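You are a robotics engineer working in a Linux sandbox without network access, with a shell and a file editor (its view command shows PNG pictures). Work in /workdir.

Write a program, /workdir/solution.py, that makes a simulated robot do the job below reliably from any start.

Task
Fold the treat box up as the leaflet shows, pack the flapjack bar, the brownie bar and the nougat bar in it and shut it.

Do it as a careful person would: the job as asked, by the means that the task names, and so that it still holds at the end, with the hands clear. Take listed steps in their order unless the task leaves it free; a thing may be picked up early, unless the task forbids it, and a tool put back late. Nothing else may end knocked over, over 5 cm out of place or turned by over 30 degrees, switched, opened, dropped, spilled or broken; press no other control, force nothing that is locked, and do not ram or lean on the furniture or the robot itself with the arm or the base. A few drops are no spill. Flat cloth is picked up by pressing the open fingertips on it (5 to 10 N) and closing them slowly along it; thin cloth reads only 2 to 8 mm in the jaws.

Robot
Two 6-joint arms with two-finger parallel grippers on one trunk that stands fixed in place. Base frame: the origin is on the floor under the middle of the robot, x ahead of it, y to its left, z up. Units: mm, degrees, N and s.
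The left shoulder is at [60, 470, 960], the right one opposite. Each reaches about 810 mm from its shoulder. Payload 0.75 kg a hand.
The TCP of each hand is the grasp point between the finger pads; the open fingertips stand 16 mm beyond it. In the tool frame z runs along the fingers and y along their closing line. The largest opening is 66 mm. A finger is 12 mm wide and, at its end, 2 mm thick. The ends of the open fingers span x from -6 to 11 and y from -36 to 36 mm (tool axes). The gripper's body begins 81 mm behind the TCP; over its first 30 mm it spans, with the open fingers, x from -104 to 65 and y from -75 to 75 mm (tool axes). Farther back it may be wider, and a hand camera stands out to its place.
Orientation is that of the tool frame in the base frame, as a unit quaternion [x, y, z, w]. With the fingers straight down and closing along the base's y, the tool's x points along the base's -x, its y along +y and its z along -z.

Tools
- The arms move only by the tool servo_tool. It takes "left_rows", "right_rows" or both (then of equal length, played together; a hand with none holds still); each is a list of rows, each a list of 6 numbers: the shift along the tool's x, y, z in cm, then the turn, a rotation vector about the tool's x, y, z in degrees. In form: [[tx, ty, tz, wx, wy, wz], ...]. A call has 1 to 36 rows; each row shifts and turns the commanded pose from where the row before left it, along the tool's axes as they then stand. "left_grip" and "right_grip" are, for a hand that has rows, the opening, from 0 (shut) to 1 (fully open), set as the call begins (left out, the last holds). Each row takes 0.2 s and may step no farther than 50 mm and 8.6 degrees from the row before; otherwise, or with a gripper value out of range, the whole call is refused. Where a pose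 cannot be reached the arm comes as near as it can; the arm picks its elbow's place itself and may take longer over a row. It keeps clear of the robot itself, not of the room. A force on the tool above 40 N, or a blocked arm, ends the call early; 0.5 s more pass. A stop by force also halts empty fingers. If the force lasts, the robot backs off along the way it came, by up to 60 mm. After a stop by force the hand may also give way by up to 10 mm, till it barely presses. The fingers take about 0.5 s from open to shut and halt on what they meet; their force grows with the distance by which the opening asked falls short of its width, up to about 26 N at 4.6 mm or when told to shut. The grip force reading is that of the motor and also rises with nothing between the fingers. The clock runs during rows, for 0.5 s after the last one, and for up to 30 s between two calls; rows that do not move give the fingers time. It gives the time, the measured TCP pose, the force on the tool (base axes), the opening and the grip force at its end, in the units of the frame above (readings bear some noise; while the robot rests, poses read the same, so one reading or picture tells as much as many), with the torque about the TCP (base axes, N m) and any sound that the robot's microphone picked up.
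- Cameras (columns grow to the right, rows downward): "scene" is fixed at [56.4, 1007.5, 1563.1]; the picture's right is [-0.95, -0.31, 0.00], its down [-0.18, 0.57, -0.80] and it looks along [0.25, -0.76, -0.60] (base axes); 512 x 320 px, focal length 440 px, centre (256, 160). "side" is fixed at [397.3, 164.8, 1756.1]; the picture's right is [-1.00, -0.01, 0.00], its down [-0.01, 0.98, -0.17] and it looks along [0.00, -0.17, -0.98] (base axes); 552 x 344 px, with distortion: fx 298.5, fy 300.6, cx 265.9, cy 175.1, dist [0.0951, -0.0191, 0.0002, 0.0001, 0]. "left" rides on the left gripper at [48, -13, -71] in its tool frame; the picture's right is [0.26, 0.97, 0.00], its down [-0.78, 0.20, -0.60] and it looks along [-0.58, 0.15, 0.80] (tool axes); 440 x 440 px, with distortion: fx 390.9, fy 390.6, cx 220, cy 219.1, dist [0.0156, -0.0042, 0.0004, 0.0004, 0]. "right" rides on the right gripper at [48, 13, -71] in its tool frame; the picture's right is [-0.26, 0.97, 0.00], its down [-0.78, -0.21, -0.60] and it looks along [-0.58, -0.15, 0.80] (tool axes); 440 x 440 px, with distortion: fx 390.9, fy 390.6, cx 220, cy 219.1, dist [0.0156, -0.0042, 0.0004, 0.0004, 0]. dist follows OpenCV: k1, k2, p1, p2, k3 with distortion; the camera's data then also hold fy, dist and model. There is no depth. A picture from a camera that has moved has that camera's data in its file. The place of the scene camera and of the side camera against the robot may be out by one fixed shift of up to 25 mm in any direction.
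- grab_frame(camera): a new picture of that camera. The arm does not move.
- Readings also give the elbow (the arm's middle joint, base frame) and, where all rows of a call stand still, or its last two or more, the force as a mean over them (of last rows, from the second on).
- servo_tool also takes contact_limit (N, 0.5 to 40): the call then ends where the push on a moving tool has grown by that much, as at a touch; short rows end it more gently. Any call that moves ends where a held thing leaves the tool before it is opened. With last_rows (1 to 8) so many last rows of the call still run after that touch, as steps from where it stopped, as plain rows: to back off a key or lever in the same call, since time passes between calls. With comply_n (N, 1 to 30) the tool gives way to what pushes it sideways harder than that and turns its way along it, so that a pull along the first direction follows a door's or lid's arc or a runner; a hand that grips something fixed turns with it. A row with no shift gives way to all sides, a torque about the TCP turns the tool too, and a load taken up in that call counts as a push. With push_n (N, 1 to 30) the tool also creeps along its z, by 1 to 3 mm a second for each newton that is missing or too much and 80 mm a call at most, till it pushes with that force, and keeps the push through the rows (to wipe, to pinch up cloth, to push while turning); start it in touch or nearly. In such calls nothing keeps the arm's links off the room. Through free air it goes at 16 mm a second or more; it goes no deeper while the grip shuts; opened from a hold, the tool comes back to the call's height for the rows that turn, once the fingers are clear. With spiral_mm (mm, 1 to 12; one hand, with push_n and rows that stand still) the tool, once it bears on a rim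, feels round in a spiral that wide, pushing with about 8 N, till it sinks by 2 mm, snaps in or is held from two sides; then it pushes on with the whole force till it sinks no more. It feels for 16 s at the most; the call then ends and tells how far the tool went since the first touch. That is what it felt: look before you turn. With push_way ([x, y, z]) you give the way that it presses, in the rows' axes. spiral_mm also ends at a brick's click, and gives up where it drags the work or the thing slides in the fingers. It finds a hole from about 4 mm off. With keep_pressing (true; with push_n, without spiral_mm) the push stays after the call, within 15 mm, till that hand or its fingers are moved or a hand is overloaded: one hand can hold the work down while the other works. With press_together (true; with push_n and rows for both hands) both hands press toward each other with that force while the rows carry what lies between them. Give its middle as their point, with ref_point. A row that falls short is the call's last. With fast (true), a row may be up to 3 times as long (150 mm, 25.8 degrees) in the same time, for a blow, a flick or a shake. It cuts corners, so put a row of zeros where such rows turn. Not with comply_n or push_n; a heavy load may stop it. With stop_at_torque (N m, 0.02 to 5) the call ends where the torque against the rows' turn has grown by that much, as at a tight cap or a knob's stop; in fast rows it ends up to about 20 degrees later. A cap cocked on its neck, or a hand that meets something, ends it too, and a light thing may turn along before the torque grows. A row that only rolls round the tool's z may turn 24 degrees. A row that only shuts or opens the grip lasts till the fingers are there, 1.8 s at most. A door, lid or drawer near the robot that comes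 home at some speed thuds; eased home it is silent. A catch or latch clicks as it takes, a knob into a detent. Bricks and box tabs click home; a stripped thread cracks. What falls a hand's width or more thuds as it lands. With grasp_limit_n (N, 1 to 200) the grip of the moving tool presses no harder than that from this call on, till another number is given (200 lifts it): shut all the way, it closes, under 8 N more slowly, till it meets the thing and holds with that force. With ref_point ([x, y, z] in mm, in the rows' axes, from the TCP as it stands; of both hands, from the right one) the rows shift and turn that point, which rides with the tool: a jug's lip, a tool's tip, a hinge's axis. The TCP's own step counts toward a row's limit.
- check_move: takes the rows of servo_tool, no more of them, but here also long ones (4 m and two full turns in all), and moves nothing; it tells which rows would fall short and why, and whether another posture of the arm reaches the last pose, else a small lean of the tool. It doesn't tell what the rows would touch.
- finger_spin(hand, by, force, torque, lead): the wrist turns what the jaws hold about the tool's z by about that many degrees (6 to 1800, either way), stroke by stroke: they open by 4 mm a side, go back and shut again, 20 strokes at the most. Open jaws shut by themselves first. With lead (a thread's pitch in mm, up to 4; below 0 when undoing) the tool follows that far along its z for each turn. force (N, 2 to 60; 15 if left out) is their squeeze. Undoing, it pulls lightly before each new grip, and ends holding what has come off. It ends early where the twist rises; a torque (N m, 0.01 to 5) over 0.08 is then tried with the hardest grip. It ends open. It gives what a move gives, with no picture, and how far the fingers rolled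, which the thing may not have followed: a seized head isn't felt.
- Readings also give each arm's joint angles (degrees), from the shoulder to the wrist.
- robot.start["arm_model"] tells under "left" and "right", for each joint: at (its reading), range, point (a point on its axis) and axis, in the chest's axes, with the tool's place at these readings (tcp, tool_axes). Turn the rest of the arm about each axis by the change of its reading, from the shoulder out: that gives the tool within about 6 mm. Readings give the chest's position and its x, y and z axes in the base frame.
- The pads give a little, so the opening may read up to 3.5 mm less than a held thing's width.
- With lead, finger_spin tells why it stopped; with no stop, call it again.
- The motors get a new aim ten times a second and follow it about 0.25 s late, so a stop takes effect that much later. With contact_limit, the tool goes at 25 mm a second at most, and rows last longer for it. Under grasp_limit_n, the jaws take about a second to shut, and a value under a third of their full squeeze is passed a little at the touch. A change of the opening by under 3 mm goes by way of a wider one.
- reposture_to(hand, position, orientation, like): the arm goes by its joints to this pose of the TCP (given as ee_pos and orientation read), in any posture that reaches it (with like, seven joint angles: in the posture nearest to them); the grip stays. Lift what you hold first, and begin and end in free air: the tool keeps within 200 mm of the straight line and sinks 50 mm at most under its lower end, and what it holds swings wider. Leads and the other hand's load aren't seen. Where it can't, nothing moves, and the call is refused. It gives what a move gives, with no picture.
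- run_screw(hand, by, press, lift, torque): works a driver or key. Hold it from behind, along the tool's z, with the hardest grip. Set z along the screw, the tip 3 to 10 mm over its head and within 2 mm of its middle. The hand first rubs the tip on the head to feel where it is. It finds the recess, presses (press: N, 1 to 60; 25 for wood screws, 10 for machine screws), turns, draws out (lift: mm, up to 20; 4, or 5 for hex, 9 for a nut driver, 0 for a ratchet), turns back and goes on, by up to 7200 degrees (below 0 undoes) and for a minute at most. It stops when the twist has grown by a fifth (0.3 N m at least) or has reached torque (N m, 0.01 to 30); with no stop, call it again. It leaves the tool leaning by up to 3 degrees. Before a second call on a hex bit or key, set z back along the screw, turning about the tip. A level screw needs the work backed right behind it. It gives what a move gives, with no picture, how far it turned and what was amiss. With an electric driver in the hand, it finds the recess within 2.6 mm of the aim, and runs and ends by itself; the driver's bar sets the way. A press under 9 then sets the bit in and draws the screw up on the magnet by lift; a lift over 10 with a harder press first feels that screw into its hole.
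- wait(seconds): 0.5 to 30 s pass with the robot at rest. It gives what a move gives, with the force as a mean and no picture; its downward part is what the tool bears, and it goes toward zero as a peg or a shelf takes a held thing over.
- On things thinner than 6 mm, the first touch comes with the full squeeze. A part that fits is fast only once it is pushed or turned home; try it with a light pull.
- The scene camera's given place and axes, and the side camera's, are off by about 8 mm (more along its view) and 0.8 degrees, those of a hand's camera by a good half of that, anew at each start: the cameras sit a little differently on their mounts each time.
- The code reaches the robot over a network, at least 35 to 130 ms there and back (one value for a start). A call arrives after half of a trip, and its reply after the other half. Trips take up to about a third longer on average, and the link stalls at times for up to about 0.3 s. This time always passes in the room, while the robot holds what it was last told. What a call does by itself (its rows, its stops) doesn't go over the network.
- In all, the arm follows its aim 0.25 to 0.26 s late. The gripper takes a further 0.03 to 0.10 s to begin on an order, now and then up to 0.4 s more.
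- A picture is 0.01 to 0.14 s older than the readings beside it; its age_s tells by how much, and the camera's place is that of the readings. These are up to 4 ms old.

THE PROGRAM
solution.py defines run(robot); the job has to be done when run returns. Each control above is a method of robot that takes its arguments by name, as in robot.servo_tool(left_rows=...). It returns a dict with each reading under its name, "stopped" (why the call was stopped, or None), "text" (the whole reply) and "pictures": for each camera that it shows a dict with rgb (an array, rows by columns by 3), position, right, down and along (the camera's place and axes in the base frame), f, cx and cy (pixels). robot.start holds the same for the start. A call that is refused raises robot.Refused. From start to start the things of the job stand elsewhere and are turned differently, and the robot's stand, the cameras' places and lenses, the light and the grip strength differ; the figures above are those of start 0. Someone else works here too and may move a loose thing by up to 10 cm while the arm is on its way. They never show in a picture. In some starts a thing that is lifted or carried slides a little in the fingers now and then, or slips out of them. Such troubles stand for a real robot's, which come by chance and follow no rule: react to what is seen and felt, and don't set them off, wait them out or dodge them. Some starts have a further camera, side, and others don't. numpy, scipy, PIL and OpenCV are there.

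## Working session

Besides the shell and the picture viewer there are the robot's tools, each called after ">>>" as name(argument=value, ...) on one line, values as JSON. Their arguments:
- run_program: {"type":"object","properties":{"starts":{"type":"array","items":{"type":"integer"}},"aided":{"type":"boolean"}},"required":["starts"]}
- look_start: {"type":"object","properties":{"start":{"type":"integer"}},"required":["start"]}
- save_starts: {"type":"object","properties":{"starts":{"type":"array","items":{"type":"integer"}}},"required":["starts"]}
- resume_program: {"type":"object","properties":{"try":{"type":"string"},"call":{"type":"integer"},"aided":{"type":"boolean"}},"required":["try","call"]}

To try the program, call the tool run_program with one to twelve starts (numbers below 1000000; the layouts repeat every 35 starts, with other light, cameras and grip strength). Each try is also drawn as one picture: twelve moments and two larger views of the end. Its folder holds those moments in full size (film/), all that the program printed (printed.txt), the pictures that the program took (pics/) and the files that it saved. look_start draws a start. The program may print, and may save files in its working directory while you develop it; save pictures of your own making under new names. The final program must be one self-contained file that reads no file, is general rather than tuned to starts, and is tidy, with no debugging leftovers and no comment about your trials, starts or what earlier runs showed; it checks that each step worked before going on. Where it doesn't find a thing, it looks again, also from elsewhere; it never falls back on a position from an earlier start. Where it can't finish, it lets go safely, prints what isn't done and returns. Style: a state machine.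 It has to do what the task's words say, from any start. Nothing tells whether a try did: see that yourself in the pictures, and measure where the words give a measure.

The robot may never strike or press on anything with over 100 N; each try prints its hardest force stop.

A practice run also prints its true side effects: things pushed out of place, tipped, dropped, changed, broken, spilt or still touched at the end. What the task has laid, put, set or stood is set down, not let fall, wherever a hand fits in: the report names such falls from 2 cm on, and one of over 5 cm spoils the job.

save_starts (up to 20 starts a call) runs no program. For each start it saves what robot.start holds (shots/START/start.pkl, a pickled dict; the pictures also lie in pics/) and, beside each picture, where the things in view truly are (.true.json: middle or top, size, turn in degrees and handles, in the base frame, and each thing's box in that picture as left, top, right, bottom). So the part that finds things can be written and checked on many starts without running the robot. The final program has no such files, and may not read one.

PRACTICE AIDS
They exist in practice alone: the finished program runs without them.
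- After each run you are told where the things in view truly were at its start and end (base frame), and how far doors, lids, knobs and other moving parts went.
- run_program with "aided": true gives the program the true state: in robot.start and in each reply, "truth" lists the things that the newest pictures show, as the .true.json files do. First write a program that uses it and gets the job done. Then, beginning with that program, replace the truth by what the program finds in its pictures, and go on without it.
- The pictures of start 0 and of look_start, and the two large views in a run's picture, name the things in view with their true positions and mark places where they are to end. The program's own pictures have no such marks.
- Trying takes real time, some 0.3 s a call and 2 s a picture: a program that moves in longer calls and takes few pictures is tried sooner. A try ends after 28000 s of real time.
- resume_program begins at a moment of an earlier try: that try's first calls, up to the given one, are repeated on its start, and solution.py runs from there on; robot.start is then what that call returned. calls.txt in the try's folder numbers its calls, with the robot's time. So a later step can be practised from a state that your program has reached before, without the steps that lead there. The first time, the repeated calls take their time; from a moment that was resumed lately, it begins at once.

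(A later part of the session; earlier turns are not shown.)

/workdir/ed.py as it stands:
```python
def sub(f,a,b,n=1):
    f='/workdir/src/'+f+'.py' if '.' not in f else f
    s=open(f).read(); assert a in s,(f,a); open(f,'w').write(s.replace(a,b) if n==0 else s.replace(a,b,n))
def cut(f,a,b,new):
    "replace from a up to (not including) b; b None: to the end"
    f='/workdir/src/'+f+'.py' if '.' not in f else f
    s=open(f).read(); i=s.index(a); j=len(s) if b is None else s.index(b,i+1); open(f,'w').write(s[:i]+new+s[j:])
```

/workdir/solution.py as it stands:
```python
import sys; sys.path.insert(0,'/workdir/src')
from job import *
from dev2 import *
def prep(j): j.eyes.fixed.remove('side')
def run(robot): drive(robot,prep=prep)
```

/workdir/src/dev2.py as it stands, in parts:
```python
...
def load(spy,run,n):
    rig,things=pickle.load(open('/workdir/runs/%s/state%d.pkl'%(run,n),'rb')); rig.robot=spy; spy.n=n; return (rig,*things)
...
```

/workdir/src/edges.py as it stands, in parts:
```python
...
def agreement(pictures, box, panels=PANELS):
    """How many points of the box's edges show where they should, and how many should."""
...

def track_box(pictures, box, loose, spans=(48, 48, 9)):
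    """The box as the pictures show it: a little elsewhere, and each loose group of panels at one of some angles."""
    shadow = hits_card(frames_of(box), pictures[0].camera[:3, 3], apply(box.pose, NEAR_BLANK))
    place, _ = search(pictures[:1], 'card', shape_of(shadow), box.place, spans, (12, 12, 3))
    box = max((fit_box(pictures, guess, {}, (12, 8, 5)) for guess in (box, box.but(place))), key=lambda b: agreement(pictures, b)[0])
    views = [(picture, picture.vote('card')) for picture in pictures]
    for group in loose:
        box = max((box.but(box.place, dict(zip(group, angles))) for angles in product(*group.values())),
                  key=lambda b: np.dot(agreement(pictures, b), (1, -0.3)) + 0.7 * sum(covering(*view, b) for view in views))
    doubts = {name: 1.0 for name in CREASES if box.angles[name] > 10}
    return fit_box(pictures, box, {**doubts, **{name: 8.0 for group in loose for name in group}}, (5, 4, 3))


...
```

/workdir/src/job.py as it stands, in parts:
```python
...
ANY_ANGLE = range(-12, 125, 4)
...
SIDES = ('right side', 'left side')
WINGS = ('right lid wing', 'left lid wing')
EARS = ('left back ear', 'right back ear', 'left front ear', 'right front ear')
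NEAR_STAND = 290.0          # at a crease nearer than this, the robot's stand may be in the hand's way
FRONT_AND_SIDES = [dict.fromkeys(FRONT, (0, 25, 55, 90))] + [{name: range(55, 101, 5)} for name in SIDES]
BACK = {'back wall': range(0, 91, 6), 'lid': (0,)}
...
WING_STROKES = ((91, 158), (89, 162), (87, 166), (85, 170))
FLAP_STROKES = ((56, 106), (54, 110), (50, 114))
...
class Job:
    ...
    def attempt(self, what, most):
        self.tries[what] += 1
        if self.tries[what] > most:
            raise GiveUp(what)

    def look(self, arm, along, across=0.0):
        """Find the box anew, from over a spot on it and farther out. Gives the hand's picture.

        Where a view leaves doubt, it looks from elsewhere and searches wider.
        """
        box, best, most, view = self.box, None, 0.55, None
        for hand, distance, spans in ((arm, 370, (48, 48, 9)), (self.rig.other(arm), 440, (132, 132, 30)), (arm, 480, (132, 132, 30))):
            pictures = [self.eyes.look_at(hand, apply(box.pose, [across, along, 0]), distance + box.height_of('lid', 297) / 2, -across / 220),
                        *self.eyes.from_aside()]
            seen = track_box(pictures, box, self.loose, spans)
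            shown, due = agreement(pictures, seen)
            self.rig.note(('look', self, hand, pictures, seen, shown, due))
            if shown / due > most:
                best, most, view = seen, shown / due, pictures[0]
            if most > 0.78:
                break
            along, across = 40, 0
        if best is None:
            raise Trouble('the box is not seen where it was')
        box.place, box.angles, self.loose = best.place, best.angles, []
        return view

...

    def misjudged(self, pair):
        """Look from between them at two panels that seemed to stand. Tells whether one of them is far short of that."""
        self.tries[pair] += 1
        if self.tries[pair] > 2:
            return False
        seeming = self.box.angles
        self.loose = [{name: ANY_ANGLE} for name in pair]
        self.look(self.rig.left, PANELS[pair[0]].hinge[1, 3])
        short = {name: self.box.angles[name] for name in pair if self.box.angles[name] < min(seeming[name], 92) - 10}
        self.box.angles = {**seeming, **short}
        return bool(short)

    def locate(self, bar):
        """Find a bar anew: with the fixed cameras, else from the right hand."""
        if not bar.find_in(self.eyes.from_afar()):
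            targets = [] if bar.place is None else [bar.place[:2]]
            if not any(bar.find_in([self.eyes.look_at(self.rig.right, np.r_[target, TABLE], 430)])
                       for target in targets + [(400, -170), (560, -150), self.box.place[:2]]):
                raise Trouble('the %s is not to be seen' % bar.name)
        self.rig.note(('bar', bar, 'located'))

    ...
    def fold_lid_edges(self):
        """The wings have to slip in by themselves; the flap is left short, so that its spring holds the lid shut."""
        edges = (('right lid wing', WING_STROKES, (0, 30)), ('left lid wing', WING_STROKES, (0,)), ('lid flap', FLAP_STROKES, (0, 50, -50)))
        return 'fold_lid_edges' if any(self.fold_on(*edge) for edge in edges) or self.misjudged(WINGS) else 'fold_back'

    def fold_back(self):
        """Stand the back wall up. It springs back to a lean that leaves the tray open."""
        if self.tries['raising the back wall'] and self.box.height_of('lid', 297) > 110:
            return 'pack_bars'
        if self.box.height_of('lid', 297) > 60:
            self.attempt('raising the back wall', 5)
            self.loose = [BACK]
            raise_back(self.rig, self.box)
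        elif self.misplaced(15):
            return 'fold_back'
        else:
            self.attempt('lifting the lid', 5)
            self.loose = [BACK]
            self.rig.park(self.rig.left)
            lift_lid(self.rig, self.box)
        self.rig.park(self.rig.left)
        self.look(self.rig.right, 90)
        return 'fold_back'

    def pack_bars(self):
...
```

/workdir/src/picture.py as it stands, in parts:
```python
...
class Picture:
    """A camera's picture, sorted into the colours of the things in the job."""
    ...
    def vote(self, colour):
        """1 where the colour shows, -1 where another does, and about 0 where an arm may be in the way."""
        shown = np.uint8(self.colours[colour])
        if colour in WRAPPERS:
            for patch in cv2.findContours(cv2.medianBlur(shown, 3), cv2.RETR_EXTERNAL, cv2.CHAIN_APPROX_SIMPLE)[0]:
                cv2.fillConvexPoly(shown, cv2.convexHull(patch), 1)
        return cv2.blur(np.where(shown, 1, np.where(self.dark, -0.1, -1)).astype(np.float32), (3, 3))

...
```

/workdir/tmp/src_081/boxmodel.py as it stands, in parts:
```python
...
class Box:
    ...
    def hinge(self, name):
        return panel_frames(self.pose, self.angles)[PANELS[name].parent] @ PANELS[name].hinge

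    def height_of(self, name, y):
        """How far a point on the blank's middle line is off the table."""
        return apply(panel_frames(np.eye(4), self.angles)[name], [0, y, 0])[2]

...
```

```bash
cd /workdir && cat src/picture.py src/worktop.py
```

```text
from rig import *

# ---------------------------------------------------------------- pictures

WRAPPERS = ('orange', 'purple', 'blue')


def camera_frame(data):
    axes = np.array([data['right'], data['down'], data['along']], float).T
    return frame(data['position'], Rot.from_matrix(axes).as_matrix())


def nudged(T, change):
    return T @ frame(change[:3], rot_vec(change[3:6]))


def on_table(place, height=0.0):
    return frame([place[0], place[1], TABLE + height], rot_z(place[2]))


class Picture:
    """A camera's picture, sorted into the colours of the things in the job."""

    def __init__(self, data, camera, cast=None):
        self.data, self.camera = data, camera
        self.focal = np.array([data['f'], data.get('fy', data['f'])])
        self.centre = np.array([data['cx'], data['cy']]) - 0.5
        self.dist = np.zeros(5) if data.get('dist') is None else np.asarray(data['dist'])
        red, green, blue = cv2.split(cv2.GaussianBlur(np.asarray(data['rgb'], np.float32), (0, 0), 1.0) + 6)
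        self.light = np.log((red + green + blue) / 3)
        self.warmth = (red - blue) / (red + blue + 8)
        red = np.maximum(red, (red > 254) * green * (green / blue) ** 0.6)      # what an overexposed red would have been
        self.tints = np.log(red / green), np.log(green / blue)
        self.dark, self.black = [self.light < np.percentile(self.light, 90) - by for by in (0.75, 1.1)]
        self.sort_colours(cast)

    def sort_colours(self, cast):
        bare, card = ((-0.03, 0.02), (0.2, 0.36)) if cast is None else cast
        a, b = [(self.tints[i] - bare[i]) / (card[i] - bare[i]) * usual for i, usual in enumerate((0.24, 0.35))]
        hue, depth = np.degrees(np.arctan2(b, a)), np.hypot(a, b)
        ruddy = a > 0.25 + 0.38 * b + 0.07 * self.dark
        self.colours = {'orange': (hue > 20) & (hue < 65) & ruddy, 'purple': (hue > -80) & (hue < -35) & (depth > 0.22),
                        'blue': (hue > -165) & (hue < -115) & (depth > 0.2), 'pink': (abs(hue) < 22) & (depth > 0.15) & ~self.dark,
                        'card': (hue > 42) & (hue < 72) & (depth > 0.22) & ~ruddy & ~self.black,
                        'paper': (0.6 * a + 0.8 * b > 0.028) & (a > -0.03) & ~self.dark, 'table': (depth < 0.1) & ~self.dark}
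        self.hidden = cv2.dilate(np.uint8(self.black | (self.dark & (depth < 0.1)) | self.colours['orange']), np.ones((5, 5)))

    def project(self, points, camera=None):
        local = apply(inverse(self.camera if camera is None else camera), points)
        x, y = np.moveaxis(local[..., :2] / np.maximum(local[..., 2:], 1.0), -1, 0)
        k1, k2, p1, p2, k3 = self.dist
        r2 = np.minimum(x * x + y * y, 2)
        scale = 1 + r2 * (k1 + r2 * (k2 + r2 * k3))
        return np.stack([x * (scale + 2 * p1 * y + 2 * p2 * x) + p2 * r2,
                         y * (scale + 2 * p2 * x + 2 * p1 * y) + p1 * r2], -1) * self.focal + self.centre

    def scale_at(self, point):
        """Pixels to the millimetre."""
        return self.focal[0] / np.linalg.norm(self.camera[:3, 3] - point)

    def at(self, image, points):
        """The values of an image where some points show; 0 outside the picture."""
        column, row = np.moveaxis(np.rint(self.project(points)), -1, 0)
        inside = (row >= 0) & (row < image.shape[0]) & (column >= 0) & (column < image.shape[1])
        return image[(row * inside).astype(int), (column * inside).astype(int)] * inside

    def area_of(self, corners):
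        """The pixels in which a convex body shows."""
        outline = cv2.convexHull(np.int32(16 * np.clip(self.project(corners), -2000, 2000)))
        return cv2.fillConvexPoly(np.zeros(self.light.shape, np.uint8), outline, 1, shift=4) > 0

    def vote(self, colour):
        """1 where the colour shows, -1 where another does, and about 0 where an arm may be in the way."""
        shown = np.uint8(self.colours[colour])
        if colour in WRAPPERS:
            for patch in cv2.findContours(cv2.medianBlur(shown, 3), cv2.RETR_EXTERNAL, cv2.CHAIN_APPROX_SIMPLE)[0]:
                cv2.fillConvexPoly(shown, cv2.convexHull(patch), 1)
        return cv2.blur(np.where(shown, 1, np.where(self.dark, -0.1, -1)).astype(np.float32), (3, 3))

    def tints_at(self, points):
        return np.transpose([self.at(tint, points[self.at(~self.dark, points)]) for tint in self.tints])

    def trace(self, kind, points, along, outward, reach):
        """Look across edges for what the picture shows of them: pixels, directions across and strengths (-1: hidden)."""
        middle = self.project(points)
        across = (self.project(points + along) - middle) @ [[0, -1], [1, 0]]
        across *= (np.sign(np.sum(across * (self.project(points + outward) - middle), 1))
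                   / (np.linalg.norm(across, axis=1) + 1e-9))[:, None]
        offsets = np.arange(-reach - 7, reach + 7.1, 0.5)
        where = (middle[:, None] + offsets[:, None] * across[:, None]).transpose(2, 0, 1)[::-1]
        profile = map_coordinates(self.warmth if kind == 'outline' else self.light, where, order=1, cval=np.nan)
        if kind == 'crease':
            strength = gaussian_filter1d(profile - profile[:, [len(offsets) // 2]], 4, order=2) / 0.0004
        else:
            slope = gaussian_filter1d(np.log(np.exp(profile) + 55) if kind == 'finger' else profile, 2, order=1)
            strength = {'outline': -slope / 0.008, 'shade': abs(slope) / 0.008, 'finger': slope / 0.02}[kind]
        in_sight = (map_coordinates(self.hidden, where, order=0, cval=1) == 0)[:, 14:-14] | (kind == 'finger')
        strength, offsets = np.nan_to_num(strength[:, 14:-14]) * in_sight, offsets[14:-14]
        peaks = (strength[:, 1:-1] >= strength[:, :-2]) & (strength[:, 1:-1] > strength[:, 2:]) & (strength[:, :-2] * strength[:, 2:] > 0)
        best = np.argmax(peaks * strength[:, 1:-1] / (1 + (offsets[1:-1] / reach) ** 2), 1)
        rows = np.arange(len(best))
        before, peak, after = [strength[rows, best + i] for i in range(3)]
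        found = offsets[best + 1] + 0.25 * peaks[rows, best] * (before - after) / np.minimum(before - 2 * peak + after, -1e-9)
        return middle + found[:, None] * across, across, np.where(in_sight.all(1) | (peak > 1), peak * peaks[rows, best], -1)


def cast_of(pictures, points):
    """The tints of bare table and of card, judged at points of which a good share shows either."""
    tints = np.concatenate([picture.tints_at(points) for picture in pictures])
    if len(tints) < 50:
        return None
    bands = np.array_split(tints[tints.sum(1).argsort()], 10)
    bare, card = np.median(bands[1], 0), np.median(bands[-2], 0)
    return (bare, card) if (card - bare).min() > 0.08 else None


def search(pictures, colour, shape, middle, spans, steps):
    """The place (x, y, turn) at which a shape (points on it, points around it) best matches a colour, and the match."""
    points = np.concatenate(shape)
    weights = np.repeat([1, -1], [len(part) for part in shape]) / len(points)
    votes, spans, steps = [picture.vote(colour) for picture in pictures], np.array(spans, float), np.array(steps, float)
    for _ in range(3):
        xs, ys, turns = [m + np.arange(-span, span + 1e-6, step) for m, span, step in zip(middle, spans, steps)]
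        spots = grid_points(xs, ys) + [0, 0, TABLE]
        scores = np.array([np.mean([picture.at(vote, spots[:, None] + points @ rot_z(turn).T) @ weights
                                    for picture, vote in zip(pictures, votes)], 0) for turn in turns])
        turn, spot = np.unravel_index(scores.argmax(), scores.shape)
        middle, spans, steps = np.r_[spots[spot, :2], turns[turn]], steps * 4 / 3, steps / 3
    return middle, scores.max()


def climb(merit, place):
    """The place (x, y, turn) near the one given that has the most merit."""
    best = merit(place)
    for step in (6, 2, 0.7):
        for _ in range(20):
            value, near = max(((merit(place + by), place + by) for by in product((-step, 0, step), repeat=3)), key=lambda pair: pair[0])
            if value <= best:
                break
            best, place = value, near
    return place


def grid_points(xs, ys):
    return np.array(list(product(xs, ys, [0.0])))


def refine(misses, count, doubts, noise):
    """The change of some values that makes the misses (pixels) least, the weight of that evidence, and the misses left."""
    start = misses(np.zeros(count))
    slopes = np.array([(misses(step * 0.01) - start) / 0.01 for step in np.eye(count)]).T
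    change = np.zeros(count)
    for _ in range(6):
        weighted = slopes.T / (noise ** 2 + (start + slopes @ change) ** 2)
        change = -np.linalg.solve(weighted @ slopes + np.diag(np.asarray(doubts, float) ** -2), weighted @ start)
    return change, weighted @ slopes, start + slopes @ change
from bars import *

# ---------------------------------------------------------------- room on the table

PINCH_REACH = 570.0         # from the right shoulder to the front crease
CELLS = (grid_points(np.arange(150, 570, 10), np.arange(-500, 700, 10)) + [0, 0, TABLE]).reshape(42, -1, 3)
BLANK_POINTS = np.r_[BLANK_EDGES[::3, 2:5], BLANK_SHAPE[0]]
FINGER_SPOTS = np.array([[-12, -202, 0], [12, -202, 0]])
PRESSED_SPOTS = np.array([[-96, -86, 0], [-92, 240, 0], [0, -150, 0]])
IN_THE_WAY = 12.0


def largest_patch(shown):
    count, patches = cv2.connectedComponents(cv2.morphologyEx(np.uint8(shown), cv2.MORPH_OPEN, np.ones((3, 3))))
    return patches == 1 + np.argmax([np.sum(patches == i + 1) for i in range(count)])


def table_corner(picture):
    """The least x and y at which a picture shows the table, which stands square to the robot."""
    shown = {colour: picture.at(mask, CELLS) for colour, mask in picture.colours.items()}
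    light = picture.at(picture.light, CELLS)
    bare = shown['table'] & (light > np.percentile(light[shown['table']], 70) - 0.35)
    covered = cv2.dilate(np.uint8(np.any([shown[colour] for colour in ('card', *WRAPPERS)], 0)), np.ones((3, 3)))
    return np.sort(CELLS[largest_patch(bare | covered) & bare, :2], axis=0)[8] - 4


def short_of(room, wanted, least):
    """What it costs to have less room than wanted."""
    return (np.maximum(wanted - room, 0) / (wanted - least)) ** 2 + np.maximum(least - room, 0)


class Worktop:
    """The table's near and right edges, and the place on it where the box is folded."""

    def __init__(self, rig, pictures):
        self.rig = rig
        pad = CELLS[largest_patch(np.any([picture.at(picture.colours['pink'], CELLS) for picture in pictures], 0))]
        if len(pad) > 12:
            rig.clutter = CELLS[::2, ::2][inset(pad, CELLS[::2, ::2]) > -10] + [0, 0, 15]
        self.fixed = cKDTree(np.r_[rig.leaflet, rig.clutter][:, :2])
        self.corner = np.minimum(table_corner(pictures[-1]), rig.things()[:, :2].min(0))
        options = []
        for x, short, turn in product(range(382, 443, 10), (-16, -8, 0, 10, 20, 30, 40), (0, 5, -5)):
            place = np.array([x, np.sqrt(PINCH_REACH ** 2 - (x - 60) ** 2) - 387 - short, turn])
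            room = self.fixed.query(apply(on_table(place), BLANK_POINTS)[:, :2])[0].min()
            support = (apply(on_table(place), PRESSED_SPOTS)[:, :2] - self.corner).min()
            cost = short_of(room, 20, 0) + short_of(support, 15, -10) + short_of(place[1] - self.corner[1], 256, 240)
            options.append((cost + abs(x - 402) / 100 + abs(short) / 100 + abs(turn) / 20, place))
        self.place = min(options, key=lambda option: option[0])[1]

    def room_beside_blank(self, points):
        """How far points are from the blank as it slides to its place and is folded there."""
        begin, end = self.rig.box.pose, on_table(self.place)
        way = np.concatenate([apply(blend(begin, end, s), BLANK_POINTS) for s in np.linspace(0, 1, 12)])
        return np.minimum(cKDTree(way[:, :2]).query(points[..., :2])[0] + 3,
                          cKDTree(apply(end, np.r_[BLANK_POINTS, FINGER_SPOTS])[:, :2]).query(points[..., :2])[0])

    def open_places(self, bar):
        """Places where a bar is out of the blank's way and in reach, its points at each, and their costs."""
        places = np.array(list(product(np.arange(self.corner[0] + 24, 700, 12), np.arange(self.corner[1] + 24, 80, 12), range(0, 180, 15))))
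        turns = Rot.from_euler('z', places[:, 2:], degrees=True).as_matrix()[:, :2, :2]
        points = np.einsum('nij,pj->npi', turns, bar.top[:, :2]) + places[:, None, :2]
        out = places[:, :2] - self.rig.right.shoulder[:2]
        wrist = np.minimum(*[np.linalg.norm(out + s * 100 * turns[:, :, 0], axis=1) for s in (1, -1)])
        cost = (short_of(self.room_beside_blank(points).min(1), 45, IN_THE_WAY + 3) + short_of(self.fixed.query(points)[0].min(1), 50, 20)
                + short_of(((points + places[:, None, :2]) / 2 - self.corner).min((1, 2)), 45, 13)
                + short_of(-wrist, -480, -580) + short_of(wrist, 300, 220))
        best = cost.argsort()[:2500]
        return places[best], points[best], cost[best]

    def clearing_move(self, bars):
        """Which of some bars to move first, and to which places, so that there is room for them all."""
        spots, best, least = {bar: self.open_places(bar) for bar in bars}, None, np.inf
        for order, bias in product(permutations(bars), ((0, 0), (-1, 1), (1, 1), (-1, 0), (-1, -1))):
            lying, moves, total = {bar: bar.points[:, :2] for bar in self.rig.bars}, [], 0
            for bar in order:
                places, points, cost = spots[bar]
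                others = cKDTree(np.concatenate([lying[other] for other in lying if other is not bar]))
                cost = cost + short_of(others.query(points)[0].min(1), 35, 15) + np.linalg.norm((places - bar.place)[:, :2], axis=1) / 1500
                ranks = np.argsort(cost + places[:, :2] @ bias / 60)
                lying[bar], total = points[ranks[0]], total + cost[ranks[0]]
                moves.append((bar, places[ranks[:15]]))
            if total < least:
                best, least = moves[0], total
        self.report = least
        return best
```

```bash
cd /workdir && cat > t58.py <<'E'
import os; os.environ['OMP_NUM_THREADS']='1'; os.environ['OPENBLAS_NUM_THREADS']='1'
import sys,pickle,glob,time,re; sys.path.insert(0,'src')
from job import *
from multiprocessing import Pool
np.set_printoptions(suppress=True,linewidth=200,precision=1)
def groups(run):
    L=[l for l in open(run+'/out.txt') if 'LOOK' in l or l.startswith('##')]; G=[];g=[]
    for l in L:
        if 'LOOK' in l:
            g.append(int(l.split()[0]))
            if float(l.split()[-1])<=.78 and len(g)<3: continue
        if len(g)>1: G.append((run,g))
        g=[]
    return G
def ev(a):
    run,g=a; D=[pickle.load(open('%s/look%d.pkl'%(run,n),'rb')) for n in g]
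    D=[d for d in D if np.allclose(d['before'].place,D[0]['before'].place)]
    if len(D)<2: return None
    tag=D[0]['tag']; t=D[-1]['truth']; box=D[0]['before']; names=list(dict.fromkeys(k for x in tag for k in x))
    hands=[]; o=[]
    for i,d in enumerate(D):
        P=[Picture(*p) for p in d['pics']]; sp=(48,48,9) if i==0 else (132,132,30)
        for kind,Q in (('s',P),('c',P+hands))[:1+(i>0)]:
            b=track_box(Q,box,tag,sp); s,u=agreement(P,b); s2,u2=agreement(Q,b)
            o.append('%s%d %.2f/%.2f %s %s'%(kind,i,s/u,s2/u2,np.round(np.hypot(*(b.place-t.place)[:2]),1),[int(round(b.angles[k]-t.angles[k])) for k in names]))
        hands.append(P[0])
    return '%s %s %s %s | '%(run[5:],g[0],names[:1],[int(t.angles[k]) for k in names])+' | '.join(o)
if __name__=='__main__':
    G=[x for r in sorted(glob.glob('runs/075_*')+glob.glob('runs/084_*')) for x in groups(r)]
    with Pool(2) as p:
        for r in p.imap(ev,G):
            if r: print(r)
E
time python3 t58.py
```

```text
075_start115 557 ['front wall'] [89, 81, 97, 88, 89] | s0 0.75/0.75 1.0 [0, -89, -8, 1, 0] | s1 0.81/0.81 0.4 [1, -61, -43, 1, -1] | c1 0.74/0.77 0.4 [0, 6, -39, 1, 0]
075_start115 798 ['back wall'] [28, 0] | s0 0.70/0.70 5.2 [-6, 4] | s1 0.78/0.78 0.4 [-5, 6] | c1 0.78/0.76 1.0 [-3, 4]
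075_start115 819 ['back wall'] [40, 0] | s0 0.76/0.76 0.6 [-3, 3] | s1 0.82/0.82 1.0 [-4, 4] | c1 0.78/0.77 0.2 [-3, 3]
075_start115 881 [] [] | s0 0.78/0.78 0.5 [] | s1 0.84/0.84 1.0 [] | c1 0.81/0.81 0.6 []
075_start115 911 [] [] | s0 0.77/0.77 0.7 [] | s1 0.81/0.81 1.5 [] | c1 0.80/0.81 1.0 []
075_start115 940 [] [] | s0 0.76/0.76 0.9 [] | s1 0.80/0.80 1.4 [] | c1 0.76/0.77 0.8 []
075_start115 977 ['back wall'] [87, 94] | s0 0.73/0.73 3.3 [3, -8] | s1 0.81/0.81 1.5 [1, -5] | c1 0.82/0.77 1.2 [2, -6]
075_start115 994 ['back wall'] [87, 94] | s0 0.76/0.76 5.2 [5, -8] | s1 0.79/0.79 2.7 [1, -5] | c1 0.79/0.76 3.2 [1, -5]
075_start79 926 ['back wall'] [87, 94] | s0 0.74/0.74 2.6 [-4, -6] | s1 0.83/0.83 2.9 [-3, -2] | c1 0.83/0.76 3.1 [-3, -2]
075_start79 943 ['back wall'] [87, 94] | s0 0.78/0.78 4.5 [-4, 0] | s1 0.84/0.84 2.4 [-1, -3] | c1 0.83/0.78 3.5 [-3, -2]
075_start82 411 ['left side'] [85, -10, -10] | s0 0.72/0.72 1.6 [-6, 11, 2] | s1 0.91/0.91 1.1 [1, -1, 0] | c1 0.91/0.76 1.1 [1, 0, 0]
075_start82 516 ['left side'] [86, 82, 88] | s0 0.75/0.75 1.8 [-5, 0, 1] | s1 0.89/0.89 0.8 [1, 1, -1] | c1 0.88/0.73 0.9 [1, 0, 0]
075_start82 594 [] [] | s0 0.78/0.78 2.3 [] | s1 0.83/0.83 0.7 [] | c1 0.73/0.65 0.7 []
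075_start82 913 ['back wall'] [87, 94] | s0 0.63/0.63 3.2 [-4, -6] | s1 0.76/0.76 3.1 [-3, -2] | c1 0.69/0.67 3.6 [-4, -5] | s2 0.76/0.76 1.2 [1, -11] | c2 0.75/0.68 3.3 [-4, -5]
075_start84 1015 ['back wall'] [87, 94] | s0 0.74/0.74 2.6 [-1, -2] | s1 0.75/0.75 2.7 [0, -4] | c1 0.71/0.69 3.6 [-2, -2] | s2 0.76/0.76 5.7 [3, -4] | c2 0.61/0.68 2.6 [-3, -5]
075_start85 904 ['back wall'] [87, 94] | s0 0.72/0.72 1.3 [-1, -9] | s1 0.87/0.87 1.4 [-2, -4] | c1 0.85/0.81 2.3 [-2, -4]
075_start85 921 ['back wall'] [87, 94] | s0 0.72/0.72 1.5 [2, -11] | s1 0.85/0.85 1.8 [-2, -5] | c1 0.79/0.79 1.5 [3, -8]
075_start87 984 ['back wall'] [87, 94] | s0 0.75/0.75 3.8 [-3, -3] | s1 0.80/0.80 2.3 [-2, -3] | c1 0.77/0.74 2.5 [-3, -7]
075_start87 1001 ['back wall'] [87, 94] | s0 0.71/0.71 5.1 [1, -5] | s1 0.83/0.83 2.5 [1, -5] | c1 0.80/0.70 2.4 [-2, -4]
084_start108 351 ['left side'] [44] | s0 0.77/0.77 2.8 [1] | s1 0.85/0.85 1.0 [1] | c1 0.84/0.77 1.3 [2]
084_start108 401 ['left side'] [81, 0, 0] | s0 0.78/0.78 2.1 [-1, 0, 0] | s1 0.91/0.91 1.1 [1, 0, 0] | c1 0.90/0.83 1.4 [1, 0, 1]
084_start108 432 ['left side'] [84, -9, -9] | s0 0.76/0.76 2.1 [-2, 12, 1] | s1 0.88/0.88 1.5 [1, 0, 0] | c1 0.86/0.82 1.9 [2, -1, 0]
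084_start108 974 ['back wall'] [87, 94] | s0 0.78/0.78 4.7 [0, -1] | s1 0.78/0.78 1.1 [0, 0] | c1 0.74/0.71 1.3 [0, -1] | s2 0.76/0.76 3.3 [2, -2] | c2 0.74/0.72 2.6 [0, -1]
084_start108 990 [] [] | s0 0.74/0.74 2.0 [] | s1 0.79/0.79 4.5 [] | c1 0.80/0.75 2.8 []
084_start116 879 [] [] | s0 0.77/0.77 1.1 [] | s1 0.79/0.79 1.8 [] | c1 0.78/0.77 1.7 []
084_start116 911 [] [] | s0 0.77/0.77 1.3 [] | s1 0.79/0.79 1.8 [] | c1 0.79/0.77 1.6 []
084_start116 943 [] [] | s0 0.78/0.78 0.1 [] | s1 0.80/0.80 1.8 [] | c1 0.78/0.76 1.5 []
084_start117 480 ['left side'] [84, -8, -8] | s0 0.77/0.77 1.3 [-2, -1, 0] | s1 0.96/0.96 0.9 [1, 0, 0] | c1 0.95/0.81 0.7 [1, 0, 0]
084_start117 693 [] [] | s0 0.73/0.73 2.8 [] | s1 0.87/0.87 0.5 [] | c1 0.79/0.71 0.9 []
084_start117 807 [] [] | s0 0.77/0.77 2.6 [] | s1 0.87/0.87 0.4 [] | c1 0.81/0.70 1.1 []
084_start117 982 [] [] | s0 0.77/0.77 2.1 [] | s1 0.87/0.87 0.8 [] | c1 0.84/0.73 1.2 []
084_start117 1122 ['back wall'] [87, 94] | s0 0.71/0.71 1.0 [1, -6] | s1 0.77/0.77 0.5 [0, -5] | c1 0.72/0.68 0.5 [0, -6] | s2 0.77/0.77 3.2 [3, -7] | c2 0.73/0.69 0.5 [0, -8]
084_start120 730 ['left lid wing'] [83] | s0 0.78/0.78 1.6 [-2] | s1 0.80/0.80 1.7 [1] | c1 0.80/0.81 1.1 [-2]
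084_start120 784 ['lid flap'] [25] | s0 0.75/0.75 1.6 [-1] | s1 0.81/0.81 0.6 [53] | c1 0.79/0.79 1.1 [-2]
084_start120 795 ['right lid wing'] [93, 96] | s0 0.75/0.75 0.8 [1, 1] | s1 0.82/0.82 0.6 [1, 1] | c1 0.82/0.80 0.6 [1, 1]
084_start120 819 ['back wall'] [0, 0] | s0 0.78/0.78 1.2 [0, 0] | s1 0.77/0.77 0.5 [-1, 1] | c1 0.77/0.79 0.7 [0, -1] | s2 0.81/0.81 1.6 [0, -1] | c2 0.80/0.79 1.0 [1, -1]
084_start121 712 ['back wall'] [28, 0] | s0 0.73/0.73 1.2 [-3, 13] | s1 0.82/0.82 0.4 [-3, 4] | c1 0.81/0.81 0.6 [-4, 6]
084_start121 755 [] [] | s0 0.75/0.75 0.8 [] | s1 0.83/0.83 0.5 [] | c1 0.82/0.82 0.0 []
084_start121 786 [] [] | s0 0.73/0.73 1.0 [] | s1 0.83/0.83 0.9 [] | c1 0.81/0.81 0.4 []
084_start121 816 [] [] | s0 0.74/0.74 0.8 [] | s1 0.82/0.82 0.9 [] | c1 0.81/0.80 0.3 []
084_start121 853 ['back wall'] [87, 94] | s0 0.63/0.63 0.4 [1, -10] | s1 0.82/0.82 1.9 [0, -3] | c1 0.80/0.74 1.9 [1, -5]
real	1m35.489s
user	2m55.465s
sys	0m6.421s
```

```bash
cd /workdir && cp -r src tmp/src_084 && cat > /tmp/e.py <<'E'
from ed import *
sub('edges','''def track_box(pictures, box, loose, spans=(48, 48, 9)):
    """The box as the pictures show it: a little elsewhere, and each loose group of panels at one of some angles."""
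''','''def track_box(pictures, earlier, box, loose, spans):
    """The box as the pictures show it: a little elsewhere, and each loose group of panels at one of some angles.

    From one side, two angles of a panel can look alike: earlier pictures of the same state help to choose.
    """
''')
sub('edges','''    views = [(picture, picture.vote('card')) for picture in pictures]
''','''    views = [(picture, picture.vote('card')) for picture in pictures + earlier]
''')
sub('edges','key=lambda b: np.dot(agreement(pictures, b), (1, -0.3))','key=lambda b: np.dot(agreement(pictures + earlier, b), (1, -0.3))')
sub('job','''        box, best, most, view = self.box, None, 0.55, None
''','''        box, best, most, view, earlier = self.box, None, 0.55, None, []
''')
sub('job','track_box(pictures, box, self.loose, spans)','track_box(pictures, earlier, box, self.loose, spans)')
sub('job','''            along, across = 40, 0
''','''            along, across, earlier = 40, 0, earlier + pictures[:1]
''')
sub('t58.py','b=track_box(Q,box,tag,sp)','b=track_box(P,Q[len(P):],box,tag,sp)')
sub('t58.py','if len(D)<2: return None','if len(D)<2 or not D[0]["tag"]: return None')
E
PYTHONPATH=. python3 /tmp/e.py && python3 t58.py
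```

```text
075_start115 557 ['front wall'] [89, 81, 97, 88, 89] | s0 0.75/0.75 1.0 [0, -89, -8, 1, 0] | s1 0.81/0.81 0.4 [1, -61, -43, 1, -1] | c1 0.80/0.77 0.5 [1, 8, -37, 1, 0]
075_start115 798 ['back wall'] [28, 0] | s0 0.70/0.70 5.2 [-6, 4] | s1 0.78/0.78 0.4 [-5, 6] | c1 0.78/0.75 0.4 [-5, 6]
075_start115 819 ['back wall'] [40, 0] | s0 0.76/0.76 0.6 [-3, 3] | s1 0.82/0.82 1.0 [-4, 4] | c1 0.82/0.78 1.0 [-4, 4]
075_start115 977 ['back wall'] [87, 94] | s0 0.73/0.73 3.3 [3, -8] | s1 0.81/0.81 1.5 [1, -5] | c1 0.81/0.74 1.5 [1, -5]
075_start115 994 ['back wall'] [87, 94] | s0 0.76/0.76 5.2 [5, -8] | s1 0.79/0.79 2.7 [1, -5] | c1 0.79/0.76 2.7 [1, -5]
075_start79 926 ['back wall'] [87, 94] | s0 0.74/0.74 2.6 [-4, -6] | s1 0.83/0.83 2.9 [-3, -2] | c1 0.83/0.77 2.9 [-3, -2]
075_start79 943 ['back wall'] [87, 94] | s0 0.78/0.78 4.5 [-4, 0] | s1 0.84/0.84 2.4 [-1, -3] | c1 0.84/0.77 2.4 [-1, -3]
075_start82 411 ['left side'] [85, -10, -10] | s0 0.72/0.72 1.6 [-6, 11, 2] | s1 0.91/0.91 1.1 [1, -1, 0] | c1 0.91/0.76 1.1 [1, -1, 0]
075_start82 516 ['left side'] [86, 82, 88] | s0 0.75/0.75 1.8 [-5, 0, 1] | s1 0.89/0.89 0.8 [1, 1, -1] | c1 0.89/0.73 0.8 [1, 1, -1]
075_start82 913 ['back wall'] [87, 94] | s0 0.63/0.63 3.2 [-4, -6] | s1 0.76/0.76 3.1 [-3, -2] | c1 0.76/0.62 3.1 [-3, -2] | s2 0.76/0.76 1.2 [1, -11] | c2 0.76/0.65 1.2 [1, -11]
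075_start84 1015 ['back wall'] [87, 94] | s0 0.74/0.74 2.6 [-1, -2] | s1 0.75/0.75 2.7 [0, -4] | c1 0.75/0.69 2.7 [0, -4] | s2 0.76/0.76 5.7 [3, -4] | c2 0.76/0.58 5.7 [3, -4]
075_start85 904 ['back wall'] [87, 94] | s0 0.72/0.72 1.3 [-1, -9] | s1 0.87/0.87 1.4 [-2, -4] | c1 0.87/0.79 1.4 [-2, -4]
075_start85 921 ['back wall'] [87, 94] | s0 0.72/0.72 1.5 [2, -11] | s1 0.85/0.85 1.8 [-2, -5] | c1 0.85/0.75 1.8 [-2, -5]
075_start87 984 ['back wall'] [87, 94] | s0 0.75/0.75 3.8 [-3, -3] | s1 0.80/0.80 2.3 [-2, -3] | c1 0.80/0.70 2.3 [-2, -3]
075_start87 1001 ['back wall'] [87, 94] | s0 0.71/0.71 5.1 [1, -5] | s1 0.83/0.83 2.5 [1, -5] | c1 0.82/0.71 2.6 [-2, -3]
084_start108 351 ['left side'] [44] | s0 0.77/0.77 2.8 [1] | s1 0.85/0.85 1.0 [1] | c1 0.85/0.76 1.0 [1]
084_start108 401 ['left side'] [81, 0, 0] | s0 0.78/0.78 2.1 [-1, 0, 0] | s1 0.91/0.91 1.1 [1, 0, 0] | c1 0.91/0.82 1.1 [1, 0, 0]
084_start108 432 ['left side'] [84, -9, -9] | s0 0.76/0.76 2.1 [-2, 12, 1] | s1 0.88/0.88 1.5 [1, 0, 0] | c1 0.88/0.81 1.5 [1, 0, 0]
084_start108 974 ['back wall'] [87, 94] | s0 0.78/0.78 4.7 [0, -1] | s1 0.78/0.78 1.1 [0, 0] | c1 0.78/0.70 1.1 [0, 0] | s2 0.76/0.76 3.3 [2, -2] | c2 0.76/0.71 3.3 [2, -2]
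084_start117 480 ['left side'] [84, -8, -8] | s0 0.77/0.77 1.3 [-2, -1, 0] | s1 0.96/0.96 0.9 [1, 0, 0] | c1 0.96/0.81 0.9 [1, 0, 0]
084_start117 1122 ['back wall'] [87, 94] | s0 0.71/0.71 1.0 [1, -6] | s1 0.77/0.77 0.5 [0, -5] | c1 0.76/0.64 2.3 [-2, -4] | s2 0.77/0.77 3.2 [3, -7] | c2 0.77/0.64 3.2 [3, -7]
084_start120 730 ['left lid wing'] [83] | s0 0.78/0.78 1.6 [-2] | s1 0.80/0.80 1.7 [1] | c1 0.80/0.78 1.7 [1]
084_start120 784 ['lid flap'] [25] | s0 0.75/0.75 1.6 [-1] | s1 0.81/0.81 0.6 [53] | c1 0.81/0.76 0.6 [1]
084_start120 795 ['right lid wing'] [93, 96] | s0 0.75/0.75 0.8 [1, 1] | s1 0.82/0.82 0.6 [1, 1] | c1 0.83/0.80 0.6 [1, 1]
084_start120 819 ['back wall'] [0, 0] | s0 0.78/0.78 1.2 [0, 0] | s1 0.77/0.77 0.5 [-1, 1] | c1 0.77/0.77 0.5 [-1, 1] | s2 0.81/0.81 1.6 [0, -1] | c2 0.81/0.79 1.6 [0, -1]
084_start121 712 ['back wall'] [28, 0] | s0 0.73/0.73 1.2 [-3, 13] | s1 0.82/0.82 0.4 [-3, 4] | c1 0.82/0.81 0.4 [-3, 4]
084_start121 853 ['back wall'] [87, 94] | s0 0.63/0.63 0.4 [1, -10] | s1 0.82/0.82 1.9 [0, -3] | c1 0.82/0.73 1.9 [0, -3]
```

```bash
cd /workdir && grep -n "BAR\|TROUBLE\|##\|blank\|scene\|corner" runs/084_start122/out.txt | head -40 | cut -c1-220; python3 - <<'E'
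import json,glob,numpy as np
P=[]
for d in glob.glob('shots/*'):
    seen={}
    for f in glob.glob(d+'/pics/*.true.json')+glob.glob(d+'/*.true.json'):
        t=json.load(open(f))
        for x in (t if isinstance(t,list) else t.get('things',[])):
            if x['name'].endswith(' bar'): seen[x['name']]=x.get('centre',x.get('middle'))
    P+=list(seen.values())
P=np.array(P); print(P.shape,P.min(0),P.max(0))
print(sorted({(int(a)//10*10,int(b)//10*10) for a,b,_ in P},key=lambda p:p[1]))
E
```

```text
1:## 0 survey t=0 real 0
2:3 blank [344.4  95.6   5.6] 0.88 [335, 99] 5 
3:4 scene (271, np.float64(0.20484108277705088)) [335, 99] 5 
11:## 80 find_bars t=177 real 128
12:82 scene (272, np.float64(0.2020246798259924)) [335, 99] 5 
13:83 BAR f located [ 344 -200  -85] err [ 1.2  0.7 -4.6] z 750 tilt 0 0.75 [335, 99] 5 
14:84 BAR n located [ 435 -175   80] err [ 4.1 -1.2  3.4] z 749 tilt 0 0.66 [335, 99] 5 
15:96 TROUBLE the brownie bar is not to be seen [335, 99] 5 
16:## 96 recover t=230 real 164
17:## 98 find_bars t=240 real 170
18:99 scene (272, np.float64(0.21062818305134107)) [335, 99] 5 
19:100 BAR f located [ 344 -200  -85] err [ 1.2  0.7 -4.6] z 750 tilt 0 0.75 [335, 99] 5 
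20:101 BAR n located [ 435 -173 -100] err [4.1 1.  3.4] z 749 tilt 0 0.66 [335, 99] 5 
21:113 TROUBLE the brownie bar is not to be seen [335, 99] 5 
22:## 113 recover t=284 real 200
23:## 115 find_bars t=294 real 205
24:116 scene (271, np.float64(0.19382204314987744)) [335, 99] 5 
25:117 BAR f located [ 344 -200   95] err [ 1.2  0.7 -4.6] z 750 tilt 0 0.74 [335, 99] 5 
26:118 BAR n located [ 435 -173 -100] err [4.1 1.  3.4] z 749 tilt 0 0.66 [335, 99] 5 
27:130 TROUBLE the brownie bar is not to be seen [335, 99] 5 
28:## 130 recover t=339 real 238
29:## 132 find_bars t=348 real 245
30:133 scene (273, np.float64(0.19147483717433825)) [335, 99] 5 
31:134 BAR f located [ 344 -202  -85] err [ 1.2 -1.5 -4.6] z 750 tilt 0 0.76 [335, 99] 5 
32:135 BAR n located [ 435 -173   80] err [4.1 1.  3.4] z 749 tilt 0 0.66 [335, 99] 5 
33:147 TROUBLE the brownie bar is not to be seen [335, 99] 5 
34:## 147 recover t=393 real 279
35:## 149 find_bars t=403 real 284
36:150 scene (271, np.float64(0.19782682527251982)) [335, 99] 5 
37:151 BAR f located [ 344 -200  -85] err [ 1.2  0.7 -4.6] z 750 tilt 0 0.75 [335, 99] 5 
38:152 BAR n located [ 435 -173 -100] err [4.1 1.  3.4] z 749 tilt 0 0.66 [335, 99] 5 
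39:160 BAR b located [ 635 -300   85] err [ 0.  -0.1 -0.6] z 750 tilt 0 0.45 [335, 99] 5 
42:corner [ 196. -374.] [array([ 196., -384.]), array([206., 196.]), array([ 196., -374.])] place [382.   63.3   0. ] clutter 131 leaflet [639.9  16.2 871.6] [662.0, 18.0, 873.0] -79.0 box [334.4  94.3   4.4]
43:## 173 clear_table t=488 real 341
44:176 BAR n aim [ 430 -174 -103] err [-0.6  0.3  0.1] z 749 tilt 0 [1.0, 154.0] [335, 99] 5 
45:178 BAR n aim [ 430 -174 -103] err [-1.3 -0.4  0.1] z 749 tilt 0 [1.0, 324.0] [335, 99] 5 
46:184 BAR n gripped [ 430 -174 -103] err [-0.3 -0.4  0.1] z 749 tilt 0  e [ 0.3 -0.6 -1. ] g 35.0/2 F [-1  0  4] [335, 99] 5 
47:185 BAR n carried [ 430 -174 -103] err [ 0.7 -0.4  1.1] z 769 tilt 0  e [-0.7 -0.5 -3.8] g 35.0/3 F [ 0  1 -5] [335, 99] 5 
48:186 BAR n carried [ 430 -174 -103] err [-26.2  20.8  62.1] z 769 tilt 1  e [-1.   0.2  0.1] g 35.0/2 F [-7 -6  1] [335, 99] 5 
49:188 BAR n down [ 460 -194   14] err [0.7 1.6 0.4] z 749 tilt 0  e [1.4 0.1 1.6] g 35.3/3 F [0 0 5] [335, 99] 5 
(168, 3) [ 281. -321.  749.] [668.  14. 753.]
[(420, -330), (620, -310), (630, -300), (300, -290), (450, -290), (560, -280), (310, -280), (280, -270), (490, -270), (330, -270), (620, -270), (350, -270), (650, -270), (530, -260), (420, -260), (340, -260), (650, -260), (320, -250), (300, -250), (490, -250), (520, -250), (310, -250), (430, -240), (490, -240), (460, -240), (310, -240), (450, -240), (620, -230), (320, -230), (450, -230), (540, -230), (640, -230), (380, -230), (300, -230), (510, -220), (470, -220), (600, -210), (370, -210), (610, -210), (310, -200), (340, -200), (480, -190), (440, -190), (640, -190), (600, -190), (430, -190), (630, -190), (530, -190), (320, -190), (460, -190), (420, -190), (520, -180), (330, -180), (290, -180), (340, -180), (540, -180), (640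, -180), (300, -180), (560, -170), (410, -170), (470, -170), (500, -170), (430, -170), (520, -170), (330, -170), (620, -170), (600, -160), (360, -160), (470, -160), (300, -160), (650, -160), (550, -160), (640, -160), (310, -160), (380, -160), (580, -160), (460, -150), (340, -150), (540, -150), (300, -150), (280, -140), (610, -140), (460, -140), (420, -140), (590, -130), (660, -130), (560, -130), (350, -130), (470, -130), (460, -120), (510, -120), (580, -110), (310, -110), (480, -110), (490, -100), (310, -100), (520, -80), (380, -70), (390, -30), (560, -10), (560, 10)]
```

```bash
cd /workdir && ls runs/084_start122/pics/*.png | sed -n 24,45p | xargs -n1 basename | tr '\n' ' '; cat sheet.py
```

```text
084_right.png 088_right.png 092_right.png 096_right.png 101_right.png 102_side.png 104_scene.png 105_scene.png 106_scene.png 107_scene.png 110_right.png 115_right.png 120_right.png 124_scene.png 125_scene.png 126_scene.png 127_scene.png 130_right.png 135_right.png 140_right.png 144_scene.png 145_scene.png import sys
from PIL import Image,ImageDraw
d='runs/%s/pics/'%sys.argv[1]
names=sys.argv[2:]
n=min(len(names),4) if len(names)!=6 and len(names)!=9 else 3
S=400
W=Image.new('RGB',(S*n,S*((len(names)+n-1)//n)))
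for i,m in enumerate(names):
    im=Image.open(d+m+'.png').convert('RGB'); im.thumbnail((S,S)); ImageDraw.Draw(im).text((4,4),m,fill='yellow')
    W.paste(im,(S*(i%n),S*(i//n)))
W.save('tmp/sheet.png')
```

```bash
cd /workdir && python3 sheet.py 084_start122 107_scene 110_right 115_right 120_right
```

```text
(no output)
```

View /workdir/tmp/sheet.png

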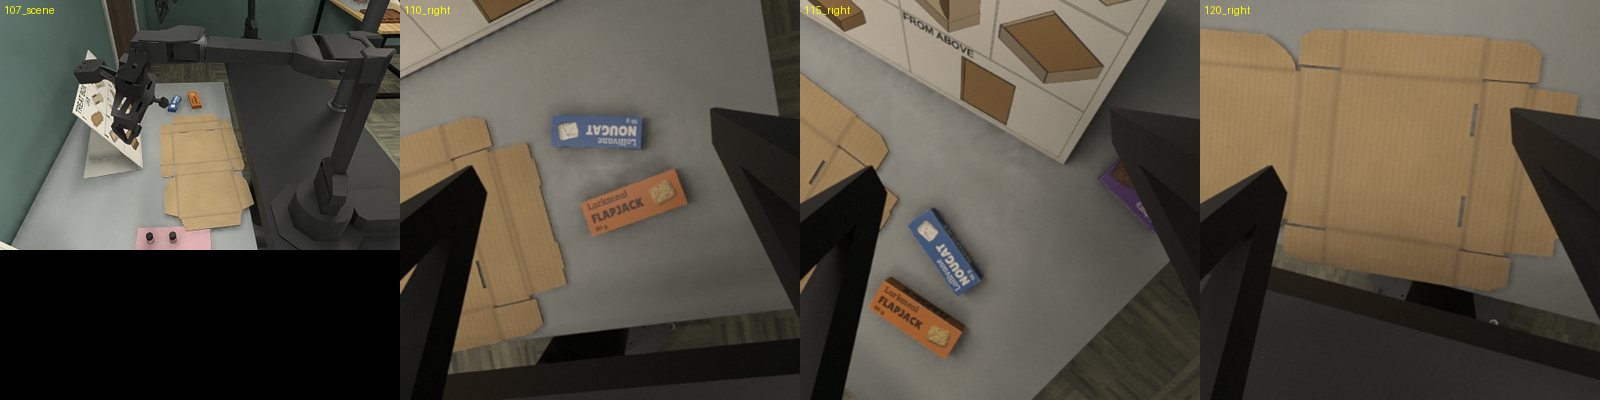

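```bash
cd /workdir && cat > /tmp/e.py <<'E'
from ed import *
sub('job','''                       for target in targets + [(400, -170), (560, -150), self.box.place[:2]]):''','''                       for target in [*targets, *BAR_SPOTS, self.box.place[:2]]):''')
sub('job','''NEAR_STAND = 290.0''','''BAR_SPOTS = ((400, -170), (590, -260), (560, -100), (350, -310))
NEAR_STAND = 290.0''')
sub('job',"WINGS = ('right lid wing', 'left lid wing')","LID_EDGES = ('right lid wing', 'left lid wing', 'lid flap')")
cut('job','    def misjudged','    def locate','''    def misjudged(self, names):
        """Look from between them at panels that seemed to stand. Tells whether one of them is far short of that."""
        self.tries[names] += 1
        if self.tries[names] > 2:
            return False
        seeming = self.box.angles
        self.loose = [{name: ANY_ANGLE} for name in names]
        self.look(self.rig.left, PANELS[names[0]].hinge[1, 3])
        short = {name: self.box.angles[name] for name in names if self.box.angles[name] < min(seeming[name], 92) - 10}
        self.box.angles = {**seeming, **short}
        return bool(short)

''')
cut('job',"        edges = (('right lid wing'","    def fold_back","""        busy = any(map(self.fold_on, LID_EDGES, (WING_STROKES, WING_STROKES, FLAP_STROKES), ((0, 30), (0,), (0, 50, -50))))
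        return 'fold_lid_edges' if busy or self.misjudged(LID_EDGES) else 'fold_back'

""")
sub('job','''            self.attempt('lifting the lid', 5)
            self.loose = [BACK]
''','''            self.attempt('lifting the lid', 5)
            self.loose, self.tries[LID_EDGES] = [BACK], 0
''')
sub('job','''        self.look(self.rig.right, 90)
        return 'fold_back'
''','''        self.look(self.rig.right, 90)
        return 'fold_back' if self.box.height_of('lid', 297) > 20 else 'fold_lid_edges'
''')
E
PYTHONPATH=. python3 /tmp/e.py; python3 build.py tmp/x.py; cat > t59.py <<'E'
import os; os.environ['OMP_NUM_THREADS']='1'; os.environ['OPENBLAS_NUM_THREADS']='1'
import sys,pickle,glob,time,re; sys.path.insert(0,'src')
from job import *
from multiprocessing import Pool
def ev(f):
    d=pickle.load(open(f,'rb')); tag=d['tag']; t=d['truth']; box=d['before']
    if [list(x)[0] for x in tag]!=list(LID_EDGES[:2]): return None
    P=[Picture(*p) for p in d['pics']]
    b=track_box(P,[],box,[{n:ANY_ANGLE} for n in LID_EDGES],(48,48,9)); s,u=agreement(P,b)
    return f,[(int(t.angles[n]),int(box.angles[n]),int(b.angles[n])) for n in LID_EDGES],round(s/u,2)
if __name__=='__main__':
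    with Pool(2) as p:
        for r in p.imap(ev,sorted(glob.glob('runs/084_*/look*.pkl'))):
            if r: print(*r)
E
python3 t59.py
```

```text
unused: []
twice: set()
tmp/x.py 2145 lines, longest 155
runs/084_start108/look818.pkl [(94, 97, 96), (97, 97, 97), (59, 59, 60)] 0.84
runs/084_start111/look697.pkl [(95, 96, 95), (93, 94, 94), (62, 62, 62)] 0.92
runs/084_start116/look809.pkl [(99, 98, 98), (99, 101, 105), (61, 61, 61)] 0.88
runs/084_start117/look966.pkl [(93, 95, 95), (98, 97, 97), (59, 58, 59)] 0.87
runs/084_start118/look819.pkl [(96, 98, 98), (101, 100, 100), (59, 59, 59)] 0.91
runs/084_start119/look761.pkl [(95, 96, 96), (95, 95, 96), (60, 60, 61)] 0.91
runs/084_start120/look795.pkl [(93, 94, 95), (96, 97, 97), (25, 78, 24)] 0.84
runs/084_start120/look801.pkl [(93, 94, 94), (96, 97, 97), (25, 78, 78)] 0.83
runs/084_start121/look692.pkl [(96, 100, 97), (95, 94, 95), (58, 58, 58)] 0.89
runs/084_start122/look789.pkl [(96, 100, 99), (94, 94, 94), (60, 61, 61)] 0.86
runs/084_start97/look746.pkl [(97, 99, 98), (93, 93, 93), (60, 61, 61)] 0.88
```

```bash
cd /workdir && python3 build.py && cp solution.py tmp/built_085.py && rm -rf tmp/src_085 && cp -r src tmp/src_085 && python3 -c "import solution"
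```

```text
unused: []
twice: set()
solution.py 2145 lines, longest 155
```

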